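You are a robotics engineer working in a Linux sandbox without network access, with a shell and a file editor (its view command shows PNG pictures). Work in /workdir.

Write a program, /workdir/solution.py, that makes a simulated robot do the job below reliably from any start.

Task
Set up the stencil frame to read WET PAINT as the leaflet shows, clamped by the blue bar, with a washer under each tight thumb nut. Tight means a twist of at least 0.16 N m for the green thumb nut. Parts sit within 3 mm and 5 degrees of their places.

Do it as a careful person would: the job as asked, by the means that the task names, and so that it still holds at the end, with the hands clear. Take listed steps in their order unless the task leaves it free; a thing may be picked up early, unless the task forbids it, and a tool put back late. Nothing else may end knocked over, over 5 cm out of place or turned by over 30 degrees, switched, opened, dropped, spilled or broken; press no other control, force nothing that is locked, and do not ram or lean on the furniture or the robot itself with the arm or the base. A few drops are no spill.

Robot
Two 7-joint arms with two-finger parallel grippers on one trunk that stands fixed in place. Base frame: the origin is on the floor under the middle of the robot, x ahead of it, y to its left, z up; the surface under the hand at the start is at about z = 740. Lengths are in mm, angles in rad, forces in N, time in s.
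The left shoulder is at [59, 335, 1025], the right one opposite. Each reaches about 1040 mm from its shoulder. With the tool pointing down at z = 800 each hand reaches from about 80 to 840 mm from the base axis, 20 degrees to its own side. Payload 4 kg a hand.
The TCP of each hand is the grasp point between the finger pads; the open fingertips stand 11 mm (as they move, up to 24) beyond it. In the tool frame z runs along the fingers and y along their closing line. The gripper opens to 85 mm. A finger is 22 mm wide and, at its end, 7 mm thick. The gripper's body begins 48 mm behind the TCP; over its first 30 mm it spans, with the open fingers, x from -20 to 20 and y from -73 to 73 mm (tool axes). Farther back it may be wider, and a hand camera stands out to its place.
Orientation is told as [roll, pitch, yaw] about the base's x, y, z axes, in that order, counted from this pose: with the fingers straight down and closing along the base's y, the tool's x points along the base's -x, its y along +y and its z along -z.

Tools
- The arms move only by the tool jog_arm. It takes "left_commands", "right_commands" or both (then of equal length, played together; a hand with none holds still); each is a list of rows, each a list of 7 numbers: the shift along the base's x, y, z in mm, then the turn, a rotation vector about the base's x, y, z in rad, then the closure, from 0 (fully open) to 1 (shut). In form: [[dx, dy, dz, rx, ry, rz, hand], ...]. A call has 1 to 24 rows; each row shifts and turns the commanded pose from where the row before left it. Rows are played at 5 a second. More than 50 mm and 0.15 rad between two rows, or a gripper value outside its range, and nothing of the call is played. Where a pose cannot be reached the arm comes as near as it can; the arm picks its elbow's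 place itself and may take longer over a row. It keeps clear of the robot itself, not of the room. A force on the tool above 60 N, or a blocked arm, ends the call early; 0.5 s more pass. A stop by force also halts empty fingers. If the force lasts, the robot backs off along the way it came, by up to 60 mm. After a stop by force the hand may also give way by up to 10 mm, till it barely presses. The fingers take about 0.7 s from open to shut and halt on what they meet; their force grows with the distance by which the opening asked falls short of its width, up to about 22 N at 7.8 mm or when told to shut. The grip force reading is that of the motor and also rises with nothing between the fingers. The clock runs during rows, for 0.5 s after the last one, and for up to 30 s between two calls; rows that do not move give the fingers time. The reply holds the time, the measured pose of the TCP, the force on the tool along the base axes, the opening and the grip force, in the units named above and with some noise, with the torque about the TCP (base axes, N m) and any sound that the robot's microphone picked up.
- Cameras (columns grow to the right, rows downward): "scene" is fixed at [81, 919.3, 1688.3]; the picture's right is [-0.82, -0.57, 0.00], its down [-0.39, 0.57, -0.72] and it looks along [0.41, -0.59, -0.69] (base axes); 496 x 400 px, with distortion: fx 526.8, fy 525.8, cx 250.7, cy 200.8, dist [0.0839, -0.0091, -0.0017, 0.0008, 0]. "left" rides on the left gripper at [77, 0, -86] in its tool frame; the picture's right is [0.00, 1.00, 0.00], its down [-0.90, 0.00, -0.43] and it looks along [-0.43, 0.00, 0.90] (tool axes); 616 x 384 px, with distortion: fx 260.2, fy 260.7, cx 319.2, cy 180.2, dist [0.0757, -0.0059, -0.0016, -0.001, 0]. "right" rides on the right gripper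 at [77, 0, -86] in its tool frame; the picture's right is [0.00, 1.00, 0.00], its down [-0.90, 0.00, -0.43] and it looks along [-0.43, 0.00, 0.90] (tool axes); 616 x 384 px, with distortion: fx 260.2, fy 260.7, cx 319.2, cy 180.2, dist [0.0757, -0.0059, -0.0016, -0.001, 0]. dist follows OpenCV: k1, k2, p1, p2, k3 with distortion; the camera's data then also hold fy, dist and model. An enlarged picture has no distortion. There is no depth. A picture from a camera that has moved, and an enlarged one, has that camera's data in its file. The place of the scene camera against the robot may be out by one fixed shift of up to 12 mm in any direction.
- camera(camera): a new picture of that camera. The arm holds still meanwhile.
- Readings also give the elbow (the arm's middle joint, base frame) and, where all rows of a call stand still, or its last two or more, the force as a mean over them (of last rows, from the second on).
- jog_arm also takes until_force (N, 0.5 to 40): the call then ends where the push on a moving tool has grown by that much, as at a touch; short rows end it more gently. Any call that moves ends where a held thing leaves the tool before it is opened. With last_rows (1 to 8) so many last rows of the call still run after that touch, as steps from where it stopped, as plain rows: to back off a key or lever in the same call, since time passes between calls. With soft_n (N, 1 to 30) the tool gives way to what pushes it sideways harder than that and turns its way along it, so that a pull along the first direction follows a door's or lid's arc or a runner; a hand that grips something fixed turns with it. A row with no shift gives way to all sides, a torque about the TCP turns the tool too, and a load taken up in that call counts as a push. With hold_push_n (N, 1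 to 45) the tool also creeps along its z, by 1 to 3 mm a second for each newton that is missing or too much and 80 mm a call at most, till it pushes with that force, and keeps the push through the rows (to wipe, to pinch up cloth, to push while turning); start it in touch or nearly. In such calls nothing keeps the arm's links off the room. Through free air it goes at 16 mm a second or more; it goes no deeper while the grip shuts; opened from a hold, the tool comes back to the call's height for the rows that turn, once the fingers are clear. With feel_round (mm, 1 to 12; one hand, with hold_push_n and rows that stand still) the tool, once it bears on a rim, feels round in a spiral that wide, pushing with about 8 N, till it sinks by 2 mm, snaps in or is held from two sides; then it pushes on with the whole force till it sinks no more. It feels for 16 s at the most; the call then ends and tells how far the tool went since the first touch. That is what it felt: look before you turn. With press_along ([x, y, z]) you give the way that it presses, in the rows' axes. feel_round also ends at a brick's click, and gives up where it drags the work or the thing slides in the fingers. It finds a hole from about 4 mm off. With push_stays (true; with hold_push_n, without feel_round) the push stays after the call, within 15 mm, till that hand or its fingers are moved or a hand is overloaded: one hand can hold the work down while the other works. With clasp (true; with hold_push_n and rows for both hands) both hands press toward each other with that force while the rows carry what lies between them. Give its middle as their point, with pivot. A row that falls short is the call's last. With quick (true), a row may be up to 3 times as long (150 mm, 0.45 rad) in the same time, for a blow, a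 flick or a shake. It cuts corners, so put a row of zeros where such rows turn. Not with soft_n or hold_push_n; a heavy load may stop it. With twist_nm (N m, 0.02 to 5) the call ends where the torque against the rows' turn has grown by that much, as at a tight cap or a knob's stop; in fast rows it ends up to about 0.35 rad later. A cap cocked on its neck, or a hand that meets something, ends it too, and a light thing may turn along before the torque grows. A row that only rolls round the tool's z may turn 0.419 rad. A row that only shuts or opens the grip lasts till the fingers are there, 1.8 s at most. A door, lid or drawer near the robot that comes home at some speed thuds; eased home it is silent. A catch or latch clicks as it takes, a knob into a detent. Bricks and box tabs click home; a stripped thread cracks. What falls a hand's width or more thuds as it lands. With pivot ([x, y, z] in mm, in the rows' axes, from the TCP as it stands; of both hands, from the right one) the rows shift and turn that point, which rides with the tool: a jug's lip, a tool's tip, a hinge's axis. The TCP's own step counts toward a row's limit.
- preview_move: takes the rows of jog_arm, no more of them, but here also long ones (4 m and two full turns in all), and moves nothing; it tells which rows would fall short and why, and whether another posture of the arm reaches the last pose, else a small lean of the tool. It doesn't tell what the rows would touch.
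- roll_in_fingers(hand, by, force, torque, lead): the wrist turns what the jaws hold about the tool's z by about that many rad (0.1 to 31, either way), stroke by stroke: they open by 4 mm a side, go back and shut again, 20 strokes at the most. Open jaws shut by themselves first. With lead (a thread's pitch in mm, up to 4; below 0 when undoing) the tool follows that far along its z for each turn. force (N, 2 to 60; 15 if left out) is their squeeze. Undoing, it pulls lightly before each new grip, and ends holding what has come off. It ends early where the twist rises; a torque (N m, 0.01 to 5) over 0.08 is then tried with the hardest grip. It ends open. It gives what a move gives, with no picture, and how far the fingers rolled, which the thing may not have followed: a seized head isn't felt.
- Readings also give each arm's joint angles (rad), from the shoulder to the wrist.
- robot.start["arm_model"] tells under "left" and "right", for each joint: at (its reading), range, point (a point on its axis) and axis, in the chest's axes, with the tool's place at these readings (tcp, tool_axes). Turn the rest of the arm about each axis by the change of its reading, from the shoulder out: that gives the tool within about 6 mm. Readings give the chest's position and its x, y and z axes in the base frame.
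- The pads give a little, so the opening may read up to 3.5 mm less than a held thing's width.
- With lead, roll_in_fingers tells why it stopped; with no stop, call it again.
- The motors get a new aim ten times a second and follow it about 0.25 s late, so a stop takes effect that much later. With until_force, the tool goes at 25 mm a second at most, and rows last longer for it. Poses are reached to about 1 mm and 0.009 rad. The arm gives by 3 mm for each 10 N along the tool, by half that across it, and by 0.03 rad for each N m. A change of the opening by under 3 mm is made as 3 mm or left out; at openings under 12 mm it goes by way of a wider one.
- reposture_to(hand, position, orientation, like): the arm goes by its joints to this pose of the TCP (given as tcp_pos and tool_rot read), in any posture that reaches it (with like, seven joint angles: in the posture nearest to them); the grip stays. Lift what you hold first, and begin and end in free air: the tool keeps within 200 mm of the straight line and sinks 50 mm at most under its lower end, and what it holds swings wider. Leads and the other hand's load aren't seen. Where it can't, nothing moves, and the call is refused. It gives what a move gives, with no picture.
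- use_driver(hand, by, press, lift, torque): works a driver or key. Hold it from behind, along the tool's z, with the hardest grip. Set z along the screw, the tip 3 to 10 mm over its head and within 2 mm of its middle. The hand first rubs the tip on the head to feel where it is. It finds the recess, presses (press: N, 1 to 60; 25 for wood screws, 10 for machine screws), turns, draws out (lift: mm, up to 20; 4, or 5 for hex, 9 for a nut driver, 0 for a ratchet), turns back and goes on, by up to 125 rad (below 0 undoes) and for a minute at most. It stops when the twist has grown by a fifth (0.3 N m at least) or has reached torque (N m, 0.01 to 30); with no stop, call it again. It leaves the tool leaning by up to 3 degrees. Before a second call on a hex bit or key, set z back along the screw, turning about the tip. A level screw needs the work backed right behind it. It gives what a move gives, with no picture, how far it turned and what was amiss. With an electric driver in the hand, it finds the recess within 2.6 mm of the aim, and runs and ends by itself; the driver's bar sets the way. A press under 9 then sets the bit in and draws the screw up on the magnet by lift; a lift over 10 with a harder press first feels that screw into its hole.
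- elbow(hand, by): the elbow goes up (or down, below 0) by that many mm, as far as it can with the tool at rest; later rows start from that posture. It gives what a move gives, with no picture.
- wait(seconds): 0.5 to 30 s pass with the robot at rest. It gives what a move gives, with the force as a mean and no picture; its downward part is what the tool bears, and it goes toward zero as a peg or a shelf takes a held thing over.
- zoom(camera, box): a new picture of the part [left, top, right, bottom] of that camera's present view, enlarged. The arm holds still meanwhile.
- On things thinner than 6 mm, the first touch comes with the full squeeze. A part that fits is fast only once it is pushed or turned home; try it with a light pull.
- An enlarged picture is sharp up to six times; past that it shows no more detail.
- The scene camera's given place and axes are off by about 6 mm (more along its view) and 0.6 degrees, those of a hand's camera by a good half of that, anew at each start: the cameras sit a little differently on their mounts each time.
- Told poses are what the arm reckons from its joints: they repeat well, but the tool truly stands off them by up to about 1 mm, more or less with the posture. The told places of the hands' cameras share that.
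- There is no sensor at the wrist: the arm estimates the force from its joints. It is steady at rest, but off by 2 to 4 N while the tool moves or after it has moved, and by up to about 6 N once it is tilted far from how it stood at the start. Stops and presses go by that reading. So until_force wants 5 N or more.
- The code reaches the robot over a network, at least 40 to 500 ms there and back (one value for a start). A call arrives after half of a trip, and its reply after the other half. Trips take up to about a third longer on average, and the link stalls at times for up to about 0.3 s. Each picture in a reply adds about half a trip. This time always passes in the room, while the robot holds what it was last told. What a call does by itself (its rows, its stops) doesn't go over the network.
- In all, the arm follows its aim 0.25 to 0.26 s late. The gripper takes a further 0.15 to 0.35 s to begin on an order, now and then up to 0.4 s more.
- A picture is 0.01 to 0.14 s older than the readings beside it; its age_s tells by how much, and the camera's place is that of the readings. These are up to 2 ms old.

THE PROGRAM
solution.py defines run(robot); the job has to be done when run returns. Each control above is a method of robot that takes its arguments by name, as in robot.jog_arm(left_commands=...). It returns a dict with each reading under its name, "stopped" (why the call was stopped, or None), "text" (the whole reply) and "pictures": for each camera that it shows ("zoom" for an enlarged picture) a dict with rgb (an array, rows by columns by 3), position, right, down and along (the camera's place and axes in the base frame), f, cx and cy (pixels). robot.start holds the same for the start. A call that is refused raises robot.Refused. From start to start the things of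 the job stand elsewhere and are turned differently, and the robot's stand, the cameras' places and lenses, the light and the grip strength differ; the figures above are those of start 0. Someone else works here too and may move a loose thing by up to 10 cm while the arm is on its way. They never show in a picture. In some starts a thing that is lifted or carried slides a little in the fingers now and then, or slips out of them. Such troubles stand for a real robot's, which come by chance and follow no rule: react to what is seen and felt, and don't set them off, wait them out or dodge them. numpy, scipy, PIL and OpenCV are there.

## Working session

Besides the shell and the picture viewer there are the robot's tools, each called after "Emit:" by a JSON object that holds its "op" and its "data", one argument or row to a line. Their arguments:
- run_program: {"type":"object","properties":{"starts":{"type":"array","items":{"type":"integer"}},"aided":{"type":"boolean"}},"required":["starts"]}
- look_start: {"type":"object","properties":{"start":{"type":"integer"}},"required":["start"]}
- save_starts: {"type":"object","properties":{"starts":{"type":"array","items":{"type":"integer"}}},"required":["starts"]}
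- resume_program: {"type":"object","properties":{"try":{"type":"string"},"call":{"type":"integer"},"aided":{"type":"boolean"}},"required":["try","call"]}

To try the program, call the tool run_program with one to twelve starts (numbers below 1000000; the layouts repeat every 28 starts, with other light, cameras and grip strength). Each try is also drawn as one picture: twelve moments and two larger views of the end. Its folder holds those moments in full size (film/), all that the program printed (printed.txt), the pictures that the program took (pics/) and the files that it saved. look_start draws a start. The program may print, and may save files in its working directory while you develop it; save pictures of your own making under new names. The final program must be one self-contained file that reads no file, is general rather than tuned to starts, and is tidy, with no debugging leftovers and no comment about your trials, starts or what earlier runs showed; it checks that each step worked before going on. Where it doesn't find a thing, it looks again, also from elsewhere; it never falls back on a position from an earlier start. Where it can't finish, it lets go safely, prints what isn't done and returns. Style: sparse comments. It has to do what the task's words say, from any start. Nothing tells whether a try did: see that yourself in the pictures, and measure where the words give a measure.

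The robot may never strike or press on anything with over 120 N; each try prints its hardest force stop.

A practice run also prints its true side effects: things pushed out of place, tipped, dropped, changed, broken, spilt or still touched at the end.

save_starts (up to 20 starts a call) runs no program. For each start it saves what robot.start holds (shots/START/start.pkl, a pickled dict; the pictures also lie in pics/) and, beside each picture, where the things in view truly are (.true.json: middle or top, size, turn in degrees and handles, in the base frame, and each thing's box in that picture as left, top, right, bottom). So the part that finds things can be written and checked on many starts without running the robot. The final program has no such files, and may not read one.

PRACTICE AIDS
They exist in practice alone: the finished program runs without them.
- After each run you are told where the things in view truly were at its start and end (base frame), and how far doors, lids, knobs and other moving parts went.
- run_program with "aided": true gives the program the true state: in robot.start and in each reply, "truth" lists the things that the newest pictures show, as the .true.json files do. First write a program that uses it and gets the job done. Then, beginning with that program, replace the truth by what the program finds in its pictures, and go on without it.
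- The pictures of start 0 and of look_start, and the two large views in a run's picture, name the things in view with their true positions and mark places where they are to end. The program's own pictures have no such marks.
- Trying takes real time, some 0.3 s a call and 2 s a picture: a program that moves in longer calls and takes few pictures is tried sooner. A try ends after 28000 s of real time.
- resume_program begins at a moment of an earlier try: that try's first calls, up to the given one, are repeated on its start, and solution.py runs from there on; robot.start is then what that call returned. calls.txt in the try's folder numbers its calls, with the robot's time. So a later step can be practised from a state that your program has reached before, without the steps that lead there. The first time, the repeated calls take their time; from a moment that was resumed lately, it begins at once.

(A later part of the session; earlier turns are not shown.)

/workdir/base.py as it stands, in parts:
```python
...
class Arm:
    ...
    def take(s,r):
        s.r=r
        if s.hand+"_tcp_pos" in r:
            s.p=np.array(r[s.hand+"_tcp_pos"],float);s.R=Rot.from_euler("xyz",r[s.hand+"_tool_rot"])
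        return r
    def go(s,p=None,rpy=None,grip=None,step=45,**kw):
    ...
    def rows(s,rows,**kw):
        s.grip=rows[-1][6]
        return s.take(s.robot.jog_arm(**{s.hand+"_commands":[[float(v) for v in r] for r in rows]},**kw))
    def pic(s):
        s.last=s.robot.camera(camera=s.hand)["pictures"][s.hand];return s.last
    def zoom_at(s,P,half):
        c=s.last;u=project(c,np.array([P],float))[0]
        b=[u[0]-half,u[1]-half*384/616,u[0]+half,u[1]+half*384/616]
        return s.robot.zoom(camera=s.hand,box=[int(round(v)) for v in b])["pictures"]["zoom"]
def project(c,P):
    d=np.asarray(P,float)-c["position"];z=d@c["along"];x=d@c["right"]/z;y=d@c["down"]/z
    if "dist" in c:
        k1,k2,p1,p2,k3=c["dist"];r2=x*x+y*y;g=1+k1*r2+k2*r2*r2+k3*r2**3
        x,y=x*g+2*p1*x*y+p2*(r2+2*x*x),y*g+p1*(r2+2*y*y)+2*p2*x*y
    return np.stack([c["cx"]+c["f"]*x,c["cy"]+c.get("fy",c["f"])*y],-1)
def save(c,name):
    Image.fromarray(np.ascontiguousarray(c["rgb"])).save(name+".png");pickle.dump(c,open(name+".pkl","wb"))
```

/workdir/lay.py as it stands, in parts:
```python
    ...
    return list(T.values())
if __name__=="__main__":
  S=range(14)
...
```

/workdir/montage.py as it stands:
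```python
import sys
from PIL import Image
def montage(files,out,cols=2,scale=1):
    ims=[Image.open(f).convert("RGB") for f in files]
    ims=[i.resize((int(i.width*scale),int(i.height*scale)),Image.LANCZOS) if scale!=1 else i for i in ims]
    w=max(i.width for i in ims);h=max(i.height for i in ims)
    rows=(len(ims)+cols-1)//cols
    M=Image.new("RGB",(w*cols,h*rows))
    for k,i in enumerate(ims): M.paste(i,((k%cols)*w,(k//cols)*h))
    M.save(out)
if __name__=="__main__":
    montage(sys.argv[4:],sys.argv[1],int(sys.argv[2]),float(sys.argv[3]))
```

View /tmp/a.png

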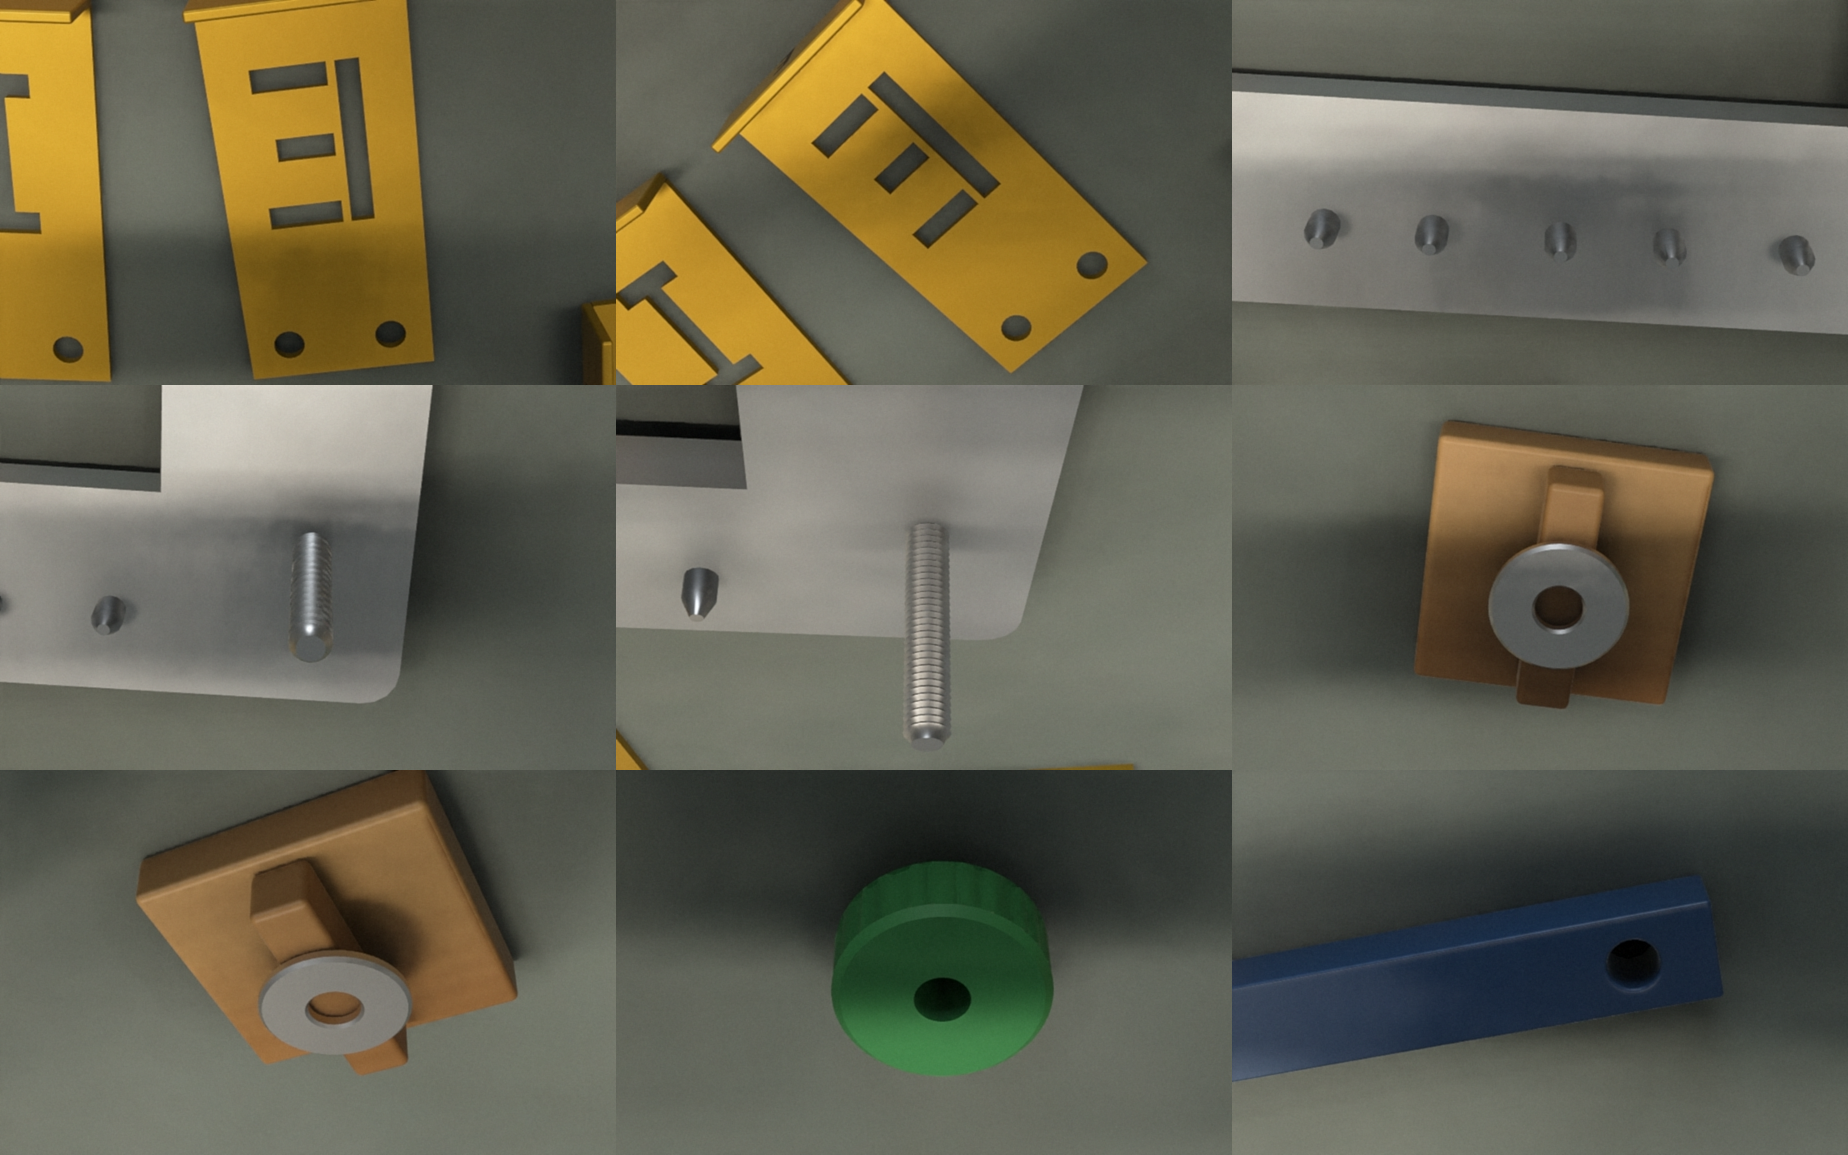

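```bash
cd /workdir; cat base.py > solution.py; cat >> solution.py <<'EOF'
def run(robot):
    L=Arm(robot,"left")
    k=[0]
    def look(p,rpy,zooms=()):
        r=L.go(p,rpy)
        a=L.p.copy();ra=L.R
        L.take(robot.wait(seconds=1.0))
        print(k[0],p,a,L.p,np.round(ra.as_euler("xyz"),3),L.r["left_tool_rot"],r["stopped"],L.r["left_joint angles"],L.r["left_contact_force"],L.r["left_ft_torque"])
        c=L.pic();c["tcp"]=L.p.copy();c["rot"]=L.r["left_tool_rot"];save(c,"v%02d"%k[0])
        for j,(P,h) in enumerate(zooms):
            z=L.zoom_at(P,h);z["tcp"]=c["tcp"];z["rot"]=c["rot"];save(z,"v%02d_%d"%(k[0],j))
        k[0]+=1
    look([580,131,900],[0,0,0],[([575,240,748],140),([560,20,748],140)])
    look([560,131,880],[0,0.3,0])
    look([570,250,820],[0,0,0],[([585,280,748],110)])
    look([570,10,820],[0,0,0],[([570,-20,748],110)])
    look([570,250,820],[0,0,-1.57],[([590,280,748],110)])
    look([570,250,820],[0,0,1.57],[([590,260,748],110)])
    look([540,250,810],[0,-0.6,0],[([590,280,748],110)])
    look([570,131,900],[0,0,1.57])
    look([570,131,900],[0,0,-1.57])
    for P in ([719,329],[683,238],[685,179],[698,125],[698,48],[684,-20]):
        look([P[0]-15,P[1],850],[0,0,0],[([P[0],P[1],741],95)])
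    look([640,-80,850],[0,-0.15,0],[([683,-99,741],95)])
    look([780,348,850],[0,-0.3,0],[([813,348,741],95)])
    look([610,238,790],[0,-0.7,0],[([645,235,748],70)])
    L.go([500,250,850],[0,0,0])
    for d in (0.3,0.3,0.5,1,-0.3,-0.3,-1,0,0):
        r=L.rows([[d,0,0,0,0,d*0.005,0]]);a=L.p.copy();b=r["left_tool_rot"]
        L.take(robot.wait(seconds=1.0));print(d,a,L.p,b,L.r["left_tool_rot"])
    for g in (0.25,0.5,0.75,0.85,0.9,0.95,1.0):
        r=L.rows([[0,0,0,0,0,0,g]]);print(g,r["left_gripper_width"],r["left_finger_force"],r["clock"]);save(L.pic(),"g%03d"%(g*100))
EOF
```

```text
(no output)
```

Emit:
{"op": "run_program", "data": {
  "starts": [0],
  "aided": true
}}

```text
start 0: the program crashed; ended at 22 s after 20 calls; force stops 0; side effects: none; picture: runs/007_start0/film.png
truly, at the start (base frame, mm): stencil frame middle [566.0, 131.0, 761.0], turned -94.0 degrees; letter stencil middle [684.0, -20.0, 748.0], turned -97.0 degrees; letter stencil middle [683.0, 238.0, 748.0], turned -83.0 degrees; letter stencil middle [743.0, -167.0, 748.0], turned -96.0 degrees; blank stencil middle [698.0, 125.0, 748.0], turned -89.0 degrees; letter stencil middle [813.0, 348.0, 748.0], turned 72.0 degrees; letter stencil middle [683.0, -99.0, 748.0], turned -85.0 degrees; letter stencil middle [685.0, 179.0, 748.0], turned -92.0 degrees; letter stencil middle [719.0, 329.0, 748.0], turned 8.0 degrees; letter stencil middle [698.0, 48.0, 748.0], turned -82.0 degrees; blue clamp bar middle [376.0, 69.0, 746.0], turned 101.0 degrees; steel washer middle [611.0, 423.0, 757.0], turned 82.0 degrees; steel washer middle [496.0, -147.0, 757.0], turned 90.0 degrees; green thumb nut middle [613.0, 509.0, 748.0], turned -25.0 degrees; green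 thumb nut middle [544.0, -200.0, 748.0], turned -59.0 degrees; orange end disc middle [520.0, -340.0, 745.0], turned 90.0 degrees
truly, at the end (base frame, mm): stencil frame middle [566.0, 131.0, 761.0], turned -94.0 degrees; letter stencil middle [684.0, -20.0, 748.0], turned -97.0 degrees; letter stencil middle [683.0, 238.0, 748.0], turned -83.0 degrees; letter stencil middle [743.0, -167.0, 748.0], turned -96.0 degrees; blank stencil middle [698.0, 125.0, 748.0], turned -89.0 degrees; letter stencil middle [813.0, 348.0, 748.0], turned 72.0 degrees; letter stencil middle [683.0, -99.0, 748.0], turned -85.0 degrees; letter stencil middle [685.0, 179.0, 748.0], turned -92.0 degrees; letter stencil middle [719.0, 329.0, 748.0], turned 8.0 degrees; letter stencil middle [698.0, 48.0, 748.0], turned -82.0 degrees; blue clamp bar middle [376.0, 69.0, 746.0], turned 101.0 degrees; steel washer middle [611.0, 423.0, 757.0], turned 82.0 degrees; steel washer middle [496.0, -147.0, 757.0], turned 90.0 degrees; green thumb nut middle [613.0, 509.0, 748.0], turned -25.0 degrees; green thumb nut middle [544.0, -200.0, 748.0], turned -59.0 degrees; washer rest middle [611.0, 423.0, 748.0], turned -98.0 degrees
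0 [580, 131, 900] [580.1 129.8 899.7] [579.9 130.2 899.9] [0.002 0.002 0.   ] [0.0, -0.002, 0.0] None [0.031, 0.805, -0.656, 1.293, 0.49, 1.203, 2.429] [0.8, -0.2, -2.3] [0.1, -0.21, 0.15]
1 [560, 131, 880] [560.1 131.2 879.8] [560.2 131.5 879.9] [-0.004  0.302  0.002] [-0.003, 0.3, 0.002] None [0.058, 0.995, -0.665, 1.014, 0.387, 1.539, 2.534] [-0.5, -0.8, -1.2] [0.27, -0.32, 0.4]
2 [570, 250, 820] [570.8 249.  820.1] [570.8 249.  820.2] [ 0.002  0.    -0.002] [0.002, 0.0, -0.002] None [-0.237, 0.855, -0.691, 1.543, 0.623, 0.972, 2.498] [-0.2, 0.1, -0.4] [-0.01, -0.34, 0.17]
3 [570, 10, 820] [569.5  12.  820.1] [569.5  11.9 820.1] [ 0.002  0.    -0.002] [0.002, 0.0, -0.002] None [0.262, 0.998, -0.654, 1.182, 0.597, 1.147, 2.215] [-0.7, 0.3, -2.1] [-0.12, -0.38, 0.26]
4 [570, 250, 820] [569.5 180.1 820.3] [569.5 180.1 820.2] [-0.     0.004 -1.108] [0.0, 0.004, -1.108] None [-0.293, 1.506, -1.775, 1.475, 1.524, 1.784, 3.058] [0.0, -2.0, 0.0] [0.27, -0.28, 0.31]
Traceback (most recent call last):
  File "solution.py", line 56, in run
    look([570,250,820],[0,0,-1.57],[([590,280,748],110)])
    ~~~~^^^^^^^^^^^^^^^^^^^^^^^^^^^^^^^^^^^^^^^^^^^^^^^^^
  File "solution.py", line 50, in look
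    z=L.zoom_at(P,h);z["tcp"]=c["tcp"];z["rot"]=c["rot"];save(z,"v%02d_%d"%(k[0],j))
  File "solution.py", line 31, in zoom_at
    return s.robot.zoom(camera=s.hand,box=[int(round(v)) for v in b])["pictures"]["zoom"]
           ~~~~~~~~~~~~^^^^^^^^^^^^^^^^^^^^^^^^^^^^^^^^^^^^^^^^^^^^^^
Refused: -23 is not a number from 0 to 384
```

```bash
cd /workdir; python3 - <<'EOF'
s=open('base.py').read()
s=s.replace("""        b=[u[0]-half""","""        u=[np.clip(u[0],half,616-half),np.clip(u[1],half*384/616,384-half*384/616)]
        b=[u[0]-half""")
open('base.py','w').write(s)
t=open('solution.py').read()
t=t[t.index("def run"):]
t=t.replace("look([570,250,820],[0,0,-1.57],[([590,280,748],110)])\n    look([570,250,820],[0,0,1.57],[([590,260,748],110)])","look([570,250,820],[0,0,1.57],[([590,260,748],110)])\n    look([570,250,820],[0,0,3.1],[([590,280,748],110)])\n    look([570,220,820],[0,0,-1.57],[([590,260,748],110)])\n    L.go([570,220,820],[0,0,3.1]);L.go([570,220,820],[0,0,1.5])")
t=t.replace("    look([570,131,900],[0,0,-1.57])\n","")
open('solution.py','w').write(s+t)
EOF
```

```text
(no output)
```

Emit:
{"op": "run_program", "data": {
  "starts": [0],
  "aided": true
}}

```text
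start 0: the program ran to its end; ended at 117 s after 106 calls; force stops 0; side effects: none; picture: runs/008_start0/film.png
truly, at the start (base frame, mm): stencil frame middle [566.0, 131.0, 761.0], turned -94.0 degrees; letter stencil middle [684.0, -20.0, 748.0], turned -97.0 degrees; letter stencil middle [683.0, 238.0, 748.0], turned -83.0 degrees; letter stencil middle [743.0, -167.0, 748.0], turned -96.0 degrees; blank stencil middle [698.0, 125.0, 748.0], turned -89.0 degrees; letter stencil middle [813.0, 348.0, 748.0], turned 72.0 degrees; letter stencil middle [683.0, -99.0, 748.0], turned -85.0 degrees; letter stencil middle [685.0, 179.0, 748.0], turned -92.0 degrees; letter stencil middle [719.0, 329.0, 748.0], turned 8.0 degrees; letter stencil middle [698.0, 48.0, 748.0], turned -82.0 degrees; blue clamp bar middle [376.0, 69.0, 746.0], turned 101.0 degrees; steel washer middle [611.0, 423.0, 757.0], turned 82.0 degrees; steel washer middle [496.0, -147.0, 757.0], turned 90.0 degrees; green thumb nut middle [613.0, 509.0, 748.0], turned -25.0 degrees; green thumb nut middle [544.0, -200.0, 748.0], turned -59.0 degrees; orange end disc middle [520.0, -340.0, 745.0], turned 90.0 degrees
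truly, at the end (base frame, mm): stencil frame middle [566.0, 131.0, 761.0], turned -94.0 degrees; letter stencil middle [684.0, -20.0, 748.0], turned -97.0 degrees; letter stencil middle [683.0, 238.0, 748.0], turned -83.0 degrees; letter stencil middle [743.0, -167.0, 748.0], turned -96.0 degrees; blank stencil middle [698.0, 125.0, 748.0], turned -89.0 degrees; letter stencil middle [813.0, 348.0, 748.0], turned 72.0 degrees; letter stencil middle [683.0, -99.0, 748.0], turned -85.0 degrees; letter stencil middle [685.0, 179.0, 748.0], turned -92.0 degrees; letter stencil middle [719.0, 329.0, 748.0], turned 8.0 degrees; letter stencil middle [698.0, 48.0, 748.0], turned -82.0 degrees; blue clamp bar middle [376.0, 69.0, 746.0], turned 101.0 degrees; steel washer middle [611.0, 423.0, 757.0], turned 82.0 degrees; steel washer middle [496.0, -147.0, 757.0], turned 90.0 degrees; green thumb nut middle [613.0, 509.0, 748.0], turned -25.0 degrees; green thumb nut middle [544.0, -200.0, 748.0], turned -59.0 degrees; washer rest middle [611.0, 423.0, 748.0], turned -98.0 degrees
0.1, -0.7, -0.1] [0.11, -0.2, 0.34]
10 [668, 238, 850] [667.5 238.9 849.3] [668.1 239.2 849.3] [ 0.    -0.002  0.004] [0.0, -0.002, 0.004] None [-0.094, 0.967, -0.565, 1.087, 0.492, 1.21, 2.702] [-0.8, -0.2, -2.1] [0.12, -0.52, 0.25]
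11 [670, 179, 850] [669.6 178.5 849.5] [669.7 178.9 849.8] [ 0.002 -0.002 -0.004] [0.0, -0.003, -0.004] None [0.016, 0.995, -0.559, 1.018, 0.49, 1.243, 2.632] [0.7, 1.0, -1.0] [-0.14, -0.17, -0.01]
12 [683, 125, 850] [682.9 123.9 850.1] [683.4 124.5 850.4] [0.003 0.005 0.001] [0.002, 0.003, 0.001] None [0.134, 1.068, -0.546, 0.836, 0.487, 1.34, 2.597] [0.0, -0.1, -0.9] [0.27, -0.31, 0.15]
13 [683, 48, 850] [682.7  48.1 850.6] [682.8  48.2 850.6] [0.002 0.003 0.001] [0.002, 0.003, 0.001] None [0.288, 1.15, -0.529, 0.632, 0.483, 1.438, 2.545] [-0.8, 0.2, -1.6] [-0.11, -0.45, 0.09]
14 [669, -20, 850] [668.5 -20.4 850.3] [668.6 -20.2 850.4] [-0.007 -0.003 -0.004] [-0.005, -0.003, -0.002] None [0.419, 1.21, -0.517, 0.48, 0.48, 1.503, 2.494] [0.6, 0.7, -1.4] [-0.24, -0.08, 0.1]
15 [640, -80, 850] [640.4 -80.  848.2] [640.4 -80.  848.5] [ 0.    -0.148  0.002] [0.0, -0.148, 0.002] None [0.513, 1.11, -0.468, 0.728, 0.539, 1.271, 2.286] [1.3, 0.5, -1.1] [0.06, -0.18, 0.12]
16 [780, 348, 850] [779.7 347.4 850. ] [779.8 347.9 849.4] [ 0.    -0.3   -0.005] [0.004, -0.3, -0.004] None [-0.251, 1.012, -0.548, 1.028, 0.583, 0.929, 2.855] [-0.7, -1.5, -1.8] [0.31, -0.49, 0.23]
17 [610, 238, 790] [609.9 237.5 790.8] [609.9 237.7 790.4] [-0.007 -0.705  0.002] [-0.005, -0.703, 0.002] None [0.721, 0.85, 0.67, 2.169, 0.476, -0.51, 2.222] [-0.6, 1.3, -2.1] [0.2, -0.5, -0.11]
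0.3 [500.8 250.9 850. ] [500.7 250.9 850. ] [0.002, 0.0, -0.002] [0.002, 0.0, -0.002]
0.3 [500.7 250.9 849.9] [500.7 250.9 849.9] [0.002, 0.0, -0.002] [0.002, 0.0, -0.002]
0.5 [500.6 250.9 849.9] [500.6 250.9 849.9] [0.002, 0.0, 0.009] [0.002, 0.0, 0.007]
1 [502.2 250.3 849.8] [502.1 250.3 849.9] [0.002, 0.002, 0.007] [0.002, 0.0, 0.007]
-0.3 [502.1 250.3 849.8] [502.1 250.4 849.8] [0.002, 0.0, 0.007] [0.002, 0.0, 0.007]
-0.3 [502.1 250.3 849.8] [502.1 250.3 849.8] [0.002, 0.0, 0.007] [0.002, 0.0, 0.007]
-1 [500.8 250.8 849.8] [500.8 250.7 849.7] [0.002, 0.0, 0.007] [0.002, 0.0, 0.007]
0 [500.9 250.7 849.8] [500.8 250.7 849.8] [0.002, 0.0, 0.007] [0.002, 0.0, 0.007]
0 [500.8 250.7 849.8] [500.8 250.7 849.8] [0.002, 0.0, 0.007] [0.002, 0.0, 0.007]
0.25 64.3 0.1 107.5
0.5 42.4 0.0 109.1
0.75 21.2 0.2 110.7
0.85 12.4 0.1 112.2
0.9 8.4 0.1 113.7
0.95 5.2 0.0 115.7
1.0 0.0 17.9 117.1
```

```bash
cd /workdir/runs/008_start0; head -10 printed.txt | cut -c1-220; python3 ../../montage.py /tmp/a.png 3 0.9 v00.png v04.png v05.png v06.png v17.png g100.png v09_0.png v17_0.png g085.png
```

```text
0 [580, 131, 900] [579.6 130.  899.3] [579.7 130.5 899.7] [0.002 0.002 0.   ] [0.0, -0.002, 0.0] None [0.031, 0.805, -0.656, 1.295, 0.49, 1.203, 2.429] [0.1, -0.4, -1.8] [0.14, -0.27, 0.12]
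1 [560, 131, 880] [560.  130.1 880.9] [559.8 130.9 880.6] [-0.002  0.3    0.002] [0.0, 0.3, 0.003] None [0.059, 0.993, -0.663, 1.012, 0.389, 1.543, 2.532] [-0.4, -0.2, -1.0] [0.21, -0.31, 0.4]
2 [570, 250, 820] [569.9 250.5 819.3] [570.  250.3 819.4] [-0.002  0.004 -0.002] [-0.002, 0.006, -0.002] None [-0.239, 0.857, -0.689, 1.541, 0.618, 0.976, 2.506] [-0.9, -0.1, 0.2] [0.12, -0.38, 0.23]
3 [570, 10, 820] [570.5   9.  819.5] [570.5   9.6 820.1] [ 0.003 -0.002 -0.004] [0.0, -0.003, -0.003] None [0.269, 1.0, -0.651, 1.175, 0.595, 1.148, 2.217] [-0.6, 0.3, 0.2] [0.0, -0.34, 0.24]
4 [570, 250, 820] [570.1 250.1 820.1] [570.3 249.8 820.3] [0.    0.    1.574] [0.0, -0.002, 1.572] None [-0.028, 0.759, -0.304, 1.555, 0.274, 0.871, 1.194] [-1.3, -1.3, -0.7] [0.32, -0.46, 0.07]
5 [570, 250, 820] [570.3 249.7 820.3] [570.2 249.6 820.3] [2.000e-03 1.000e-03 3.102e+00] [0.002, 0.001, 3.1] None [0.211, 0.73, 0.096, 1.569, -0.089, 0.846, -0.038] [0.7, 0.5, -2.1] [-0.07, -0.04, 0.3]
6 [570, 220, 820] [570.3 219.  820.3] [570.3 219.2 820.3] [-0.004  0.    -1.568] [-0.004, 0.0, -1.571] None [0.518, 0.785, 0.522, 1.552, -0.456, 0.932, -1.417] [1.7, 0.8, -1.9] [-0.03, -0.05, 0.34]
7 [540, 250, 810] [539.2 250.2 810. ] [539.  249.6 810. ] [ 0.01  -0.599 -0.005] [0.009, -0.599, -0.004] None [0.955, 0.833, 1.014, 2.314, 0.948, -0.597, 1.775] [-2.3, 1.6, -0.5] [-0.07, -0.49, -0.13]
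8 [570, 131, 900] [570.  130.4 900.6] [570.3 130.2 900.7] [-0.002 -0.004  1.571] [-0.002, -0.002, 1.568] None [0.251, 0.7, -0.22, 1.342, 0.161, 1.115, 1.082] [-0.4, 1.3, -0.2] [0.05, -0.54, 0.23]
9 [704, 329, 850] [703.9 329.6 850.8] [703.8 329.7 850.7] [-0.002  0.003  0.002] [-0.002, 0.003, 0.002] None [-0.208, 1.04, -0.565, 0.911, 0.497, 1.306, 2.894] [-0.1, -0.7, -0.1] [0.11, -0.2, 0.34]
```

View /tmp/a.png

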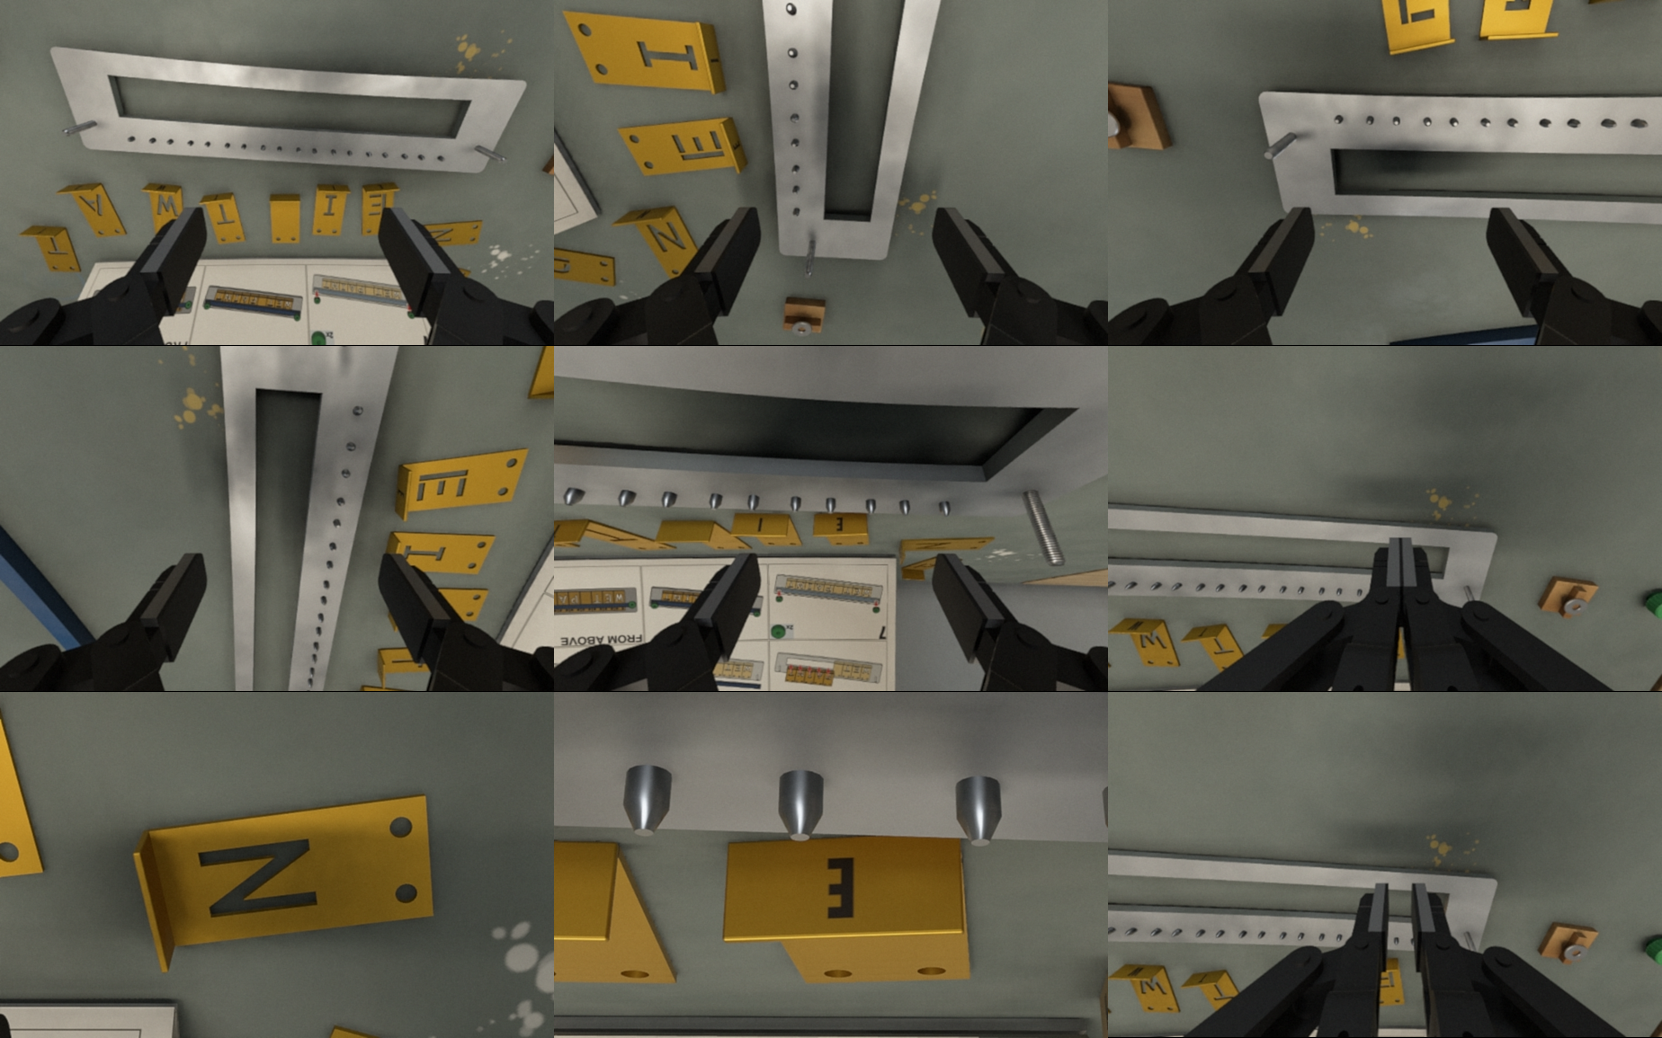

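```bash
cd /workdir; cat > t1.py <<'EOF'
from base import *
def ortho(c,org,yaw,ur,vr,z,res):
    u=np.arange(ur[0],ur[1],res);v=np.arange(vr[1],vr[0],-res)
    U,V=np.meshgrid(u,v);a=np.radians(yaw)
    P=np.stack([org[0]+U*np.cos(a)-V*np.sin(a),org[1]+U*np.sin(a)+V*np.cos(a),np.full_like(U,z)],-1)
    q=project(c,P).astype(np.float32)
    im=cv2.remap(c["rgb"],q[...,0],q[...,1],cv2.INTER_CUBIC)
    for x in range(int(np.ceil(ur[0]/10))*10,int(ur[1]),10):
        i=int((x-ur[0])/res);cv2.line(im,(i,0),(i,8),(255,0,0));cv2.putText(im,str(x),(i-10,20),0,0.3,(255,255,255))
    for y in range(int(np.ceil(vr[0]/10))*10,int(vr[1]),10):
        i=int((vr[1]-y)/res);cv2.line(im,(0,i),(8,i),(255,0,0));cv2.putText(im,str(y),(10,i+3),0,0.3,(255,255,255))
    return im
if __name__=="__main__":
    L=lambda n:pickle.load(open(f"runs/008_start0/{n}.pkl","rb"))
    ims=[ortho(L(n),(566,131),-94,(-215,-60),(-55,55),748,0.25) for n in ("v02","v04","v05","v06")]
    Image.fromarray(np.vstack([np.hstack(ims[:2]),np.hstack(ims[2:])])).save("/tmp/a.png")
    # pixel convention check: zoom against plain
    for n,m in (("v02","v02_0"),("v10","v10_0"),("v00","v00_0"),("v00","v00_1")):
        c,z=L(n),L(m)
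        print(z["f"],z["cx"],z["cy"],z["rgb"].shape,z["position"]-c["position"],z["along"]-c["along"])
        X,Y=np.meshgrid(np.arange(z["rgb"].shape[1]),np.arange(z["rgb"].shape[0]))
        P=z["position"]+100*(z["along"]+((X-z["cx"])/z["f"])[...,None]*z["right"]+((Y-z["cy"])/z["f"])[...,None]*z["down"])
        q=project(c,P).astype(np.float32);a=cv2.remap(c["rgb"],q[...,0],q[...,1],cv2.INTER_CUBIC)
        g=lambda i:cv2.GaussianBlur(i.astype(np.float32).mean(2),(0,0),2)
        W=np.eye(2,3,dtype=np.float32);cc,W=cv2.findTransformECC(g(z["rgb"]),g(a),W,cv2.MOTION_AFFINE)
        print(cc,W,W@[308,192,1]-[308,192])
EOF
python3 t1.py
```

```text
732.8 191.6 131.9 (385, 616, 3) [0. 0. 0.] [0. 0. 0.]
0.9966254240621789 [[ 1.0011100e+00  2.0306746e-03 -1.7208469e+00]
 [ 9.0984069e-04  9.9786884e-01 -4.1536331e-01]] [-0.9890904  -0.54431588]
847.1 311.4 197.6 (385, 616, 3) [0. 0. 0.] [0. 0. 0.]
0.9890139775755942 [[ 1.0006117e+00 -8.6011671e-05 -5.0551999e-01]
 [-3.5700927e-04  1.0010371e+00 -1.0891204e+00]] [-0.33364206 -0.99995204]
585.4 59.3 280.0 (385, 616, 3) [0. 0. 0.] [-1.e-04  0.e+00  0.e+00]
0.9973114463194935 [[ 1.0012267e+00  1.3621914e-03 -1.2111461e+00]
 [-1.9154222e-04  1.0007641e+00 -5.6406754e-01]] [-0.57179298 -0.47634929]
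585.1 566.5 315.8 (385, 616, 3) [0. 0. 0.] [0. 0. 0.]
0.9978076145874412 [[ 9.9987894e-01 -1.2702008e-03 -4.2883313e-01]
 [-2.9537143e-05  1.0008521e+00 -6.7621994e-01]] [-0.70999725 -0.52171264]
```

View /tmp/a.png

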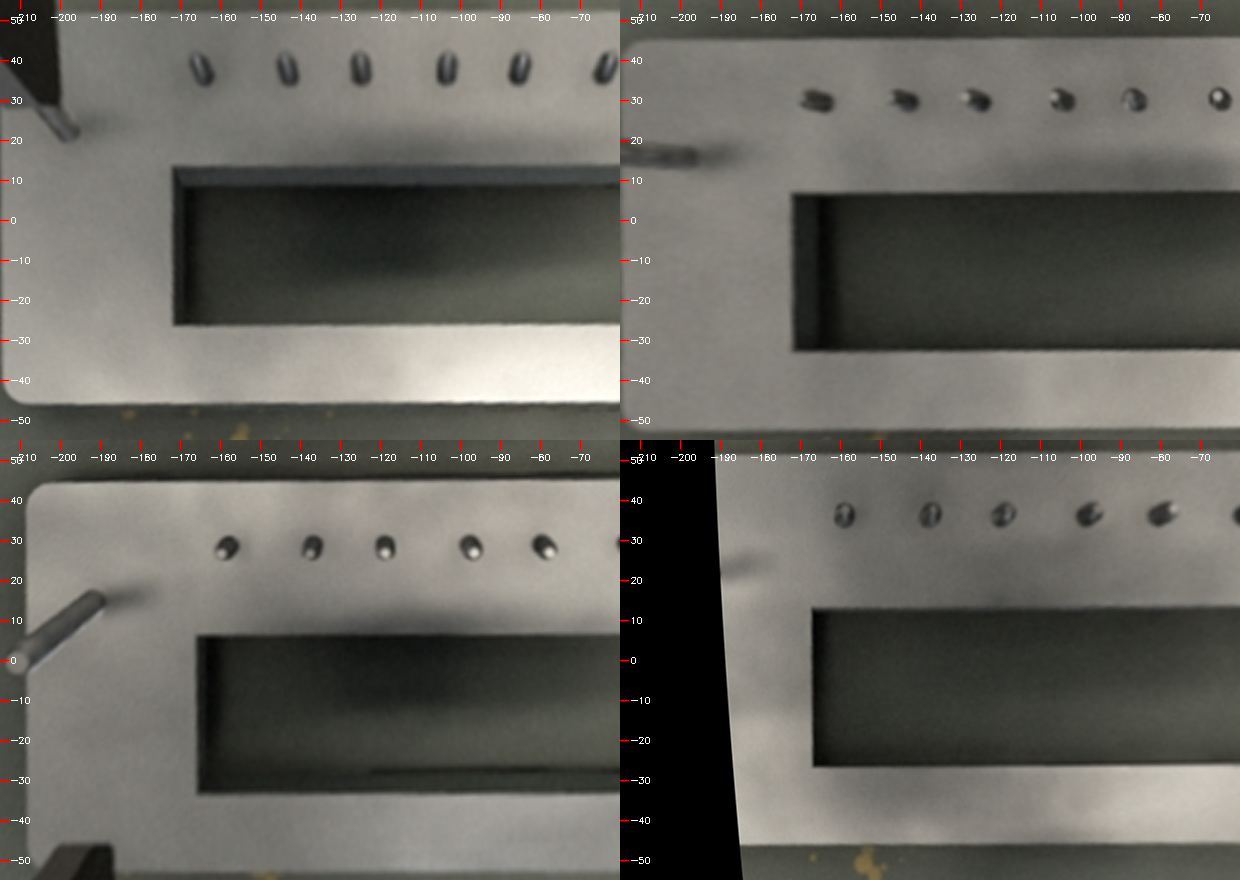

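```bash
cd /workdir; cat > t2.py <<'EOF'
from base import *
from scipy.optimize import least_squares
from scipy.ndimage import map_coordinates, gaussian_filter
L=lambda n:pickle.load(open(f"runs/008_start0/{n}.pkl","rb"))
def corr(c,m):
    R=np.array([c["right"],c["down"],c["along"]]);U,_,Vt=np.linalg.svd(R);R=U@Vt
    d=dict(c);d["position"]=c["position"]+m[:3]@R
    R2=Rot.from_rotvec(m[3:6]).as_matrix().T@R
    d["right"],d["down"],d["along"]=R2
    s=1+(m[6] if len(m)>6 else 0)
    d["f"]=c["f"]*s;d["fy"]=c.get("fy",c["f"])*s;d["cx"]=c["cx"]-.5;d["cy"]=c["cy"]-.5
    return d
def model(g):
    x,y,a,z,A,B,WA,V0,V1=g
    P=[];N=[]
    def seg(p,q,n,k):
        for t in np.linspace(0.02,0.98,k): P.append(np.array(p)*(1-t)+np.array(q)*t);N.append(n)
    seg((-A+10,B),(A-10,B),(0,1),60);seg((-A+10,-B),(A-10,-B),(0,-1),60)
    seg((A,-B+10),(A,B-10),(1,0),20);seg((-A,-B+10),(-A,B-10),(-1,0),20)
    seg((-WA+3,V1),(WA-3,V1),(0,-1),50);seg((-WA+3,V0),(WA-3,V0),(0,1),50)
    seg((WA,V0+3),(WA,V1-3),(-1,0),14);seg((-WA,V0+3),(-WA,V1-3),(1,0),14)
    P=np.array(P);N=np.array(N,float);M=np.array([[np.cos(a),np.sin(a)],[-np.sin(a),np.cos(a)]])
    return np.c_[P@M+[x,y],np.full(len(P),z)],np.c_[N@M,np.zeros(len(P))]
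def search(c,img,P,N,rng):
    q=project(c,P);T=np.cross(N,[0,0,1]);t=project(c,P+0.3*T)-q;t/=np.linalg.norm(t,axis=1)[:,None]
    n=np.c_[t[:,1],-t[:,0]];o=project(c,P+0.3*N)-q;n*=np.sign((n*o).sum(1))[:,None]
    s=np.arange(-rng-1,rng+1.01,0.5)
    X=q[:,None]+s[None,:,None]*n[:,None]
    H,W=img.shape
    ok=(X[...,0].min(1)>1)&(X[...,0].max(1)<W-2)&(X[...,1].min(1)>1)&(X[...,1].max(1)<H-2)&((P-c["position"])@c["along"]>20)
    if "dist" in c: ok&=~((q[:,1]>215)&((abs(q[:,0]-319)>80)|(q[:,1]>340))&(abs(q[:,0]-319)<125+(q[:,1]-215)*1.6))
    pr=map_coordinates(img,[X[...,1],X[...,0]],order=3,mode="nearest")
    g=pr[:,:-2]-pr[:,2:];k=np.clip(g.argmax(1),1,g.shape[1]-2);i=np.arange(len(k))
    a,b,d=g[i,k-1],g[i,k],g[i,k+1];off=s[k+1]+0.25*(a-d)/np.minimum(a-2*b+d,-1e-6)
    ok&=(b>4)&(abs(off)<rng)
    return ok,q+off[:,None]*n,n
if __name__=="__main__":
  names=["v%02d"%k for k in (0,1,2,3,4,5,6,8,10,11,12,13,14)]
  V=[L(n) for n in names];I=[gaussian_filter(v["rgb"].astype(float).mean(2),0.7) for v in V]
  for fre in (0,1):
    x=np.r_[566,131,np.radians(-94),748,209,49,169,-30,10,np.zeros(7)]
    for rng in (14,10,6,4,3,2,2):
        P,N=model(x[:9]);obs=[search(corr(v,x[9:]),i,P,N,rng) for v,i in zip(V,I)]
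        def res(x,split=False):
            P,_=model(x[:9])
            r=[((project(corr(v,x[9:]),P[ok])-q[ok])*n[ok]).sum(1) for v,(ok,q,n) in zip(V,obs)]
            return r if split else np.r_[np.concatenate(r),x[15]*(1 if fre else 1e5)]
        x=least_squares(res,x,loss="soft_l1",f_scale=0.5,x_scale="jac").x
    print(np.round(x,4),np.degrees(x[2]));print([(len(r),round(float(np.median(abs(r))),2)) for r in res(x,True)])
    if not fre: np.save("cal0.npy",x)
EOF
python3 t2.py
```

```text
[ 5.660019e+02  1.312388e+02 -1.637400e+00  7.507035e+02  2.063267e+02
  4.621770e+01  1.659798e+02 -2.783880e+01  9.881900e+00 -2.352600e+00
 -1.543800e+00  5.300100e+00  4.000000e-03 -4.000000e-03 -0.000000e+00
 -0.000000e+00] -93.81562573456051
[(285, 0.13), (247, 0.1), (169, 0.13), (164, 0.11), (130, 0.11), (159, 0.31), (161, 0.27), (213, 0.19), (93, 0.16), (101, 0.06), (56, 0.18), (46, 0.18), (58, 0.09)]
[ 5.659980e+02  1.312219e+02 -1.637400e+00  7.508099e+02  2.063453e+02
  4.621730e+01  1.659908e+02 -2.784390e+01  9.893200e+00 -2.350000e+00
 -1.457500e+00  5.789000e+00  4.300000e-03 -4.100000e-03 -0.000000e+00
 -3.300000e-03] -93.81431053788717
[(285, 0.1), (247, 0.09), (169, 0.11), (164, 0.11), (130, 0.12), (159, 0.3), (161, 0.25), (213, 0.17), (93, 0.19), (101, 0.08), (56, 0.17), (46, 0.16), (58, 0.11)]
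```

```bash
cd /workdir; cat > t3.py <<'EOF'
from t2 import *
from t1 import ortho
x=np.load("cal0.npy");m=x[9:]
fr=x[:2];fa=np.degrees(x[2])
ims=[ortho(corr(L(n),m),fr,fa,(-212,-100),(5,55),750.5,0.14) for n in ("v02_0","v04_0","v05_0","v06_0","v07_0")]
ims.append(ortho(corr(L("v03_0"),m),fr,fa,(100,212),(5,55),750.5,0.14)[:,:ims[0].shape[1]])
Image.fromarray(np.vstack([np.hstack(ims[:2]),np.hstack(ims[2:4]),np.hstack(ims[4:])])).save("/tmp/a.png")
S=[("v09_0",719,329,8),("v10_0",683,238,-83),("v11_0",685,179,-92),("v12_0",698,125,-89),("v13_0",698,48,-82),("v14_0",684,-20,-97),("v15_0",683,-99,-85),("v16_0",813,348,72)]
ims=[ortho(corr(L(n),m),(a,b),y,(-24,24),(-44,44),742,0.2) for n,a,b,y in S]
Image.fromarray(np.hstack(ims)).save("/tmp/b.png")
EOF
python3 t3.py
```

```text
(no output)
```

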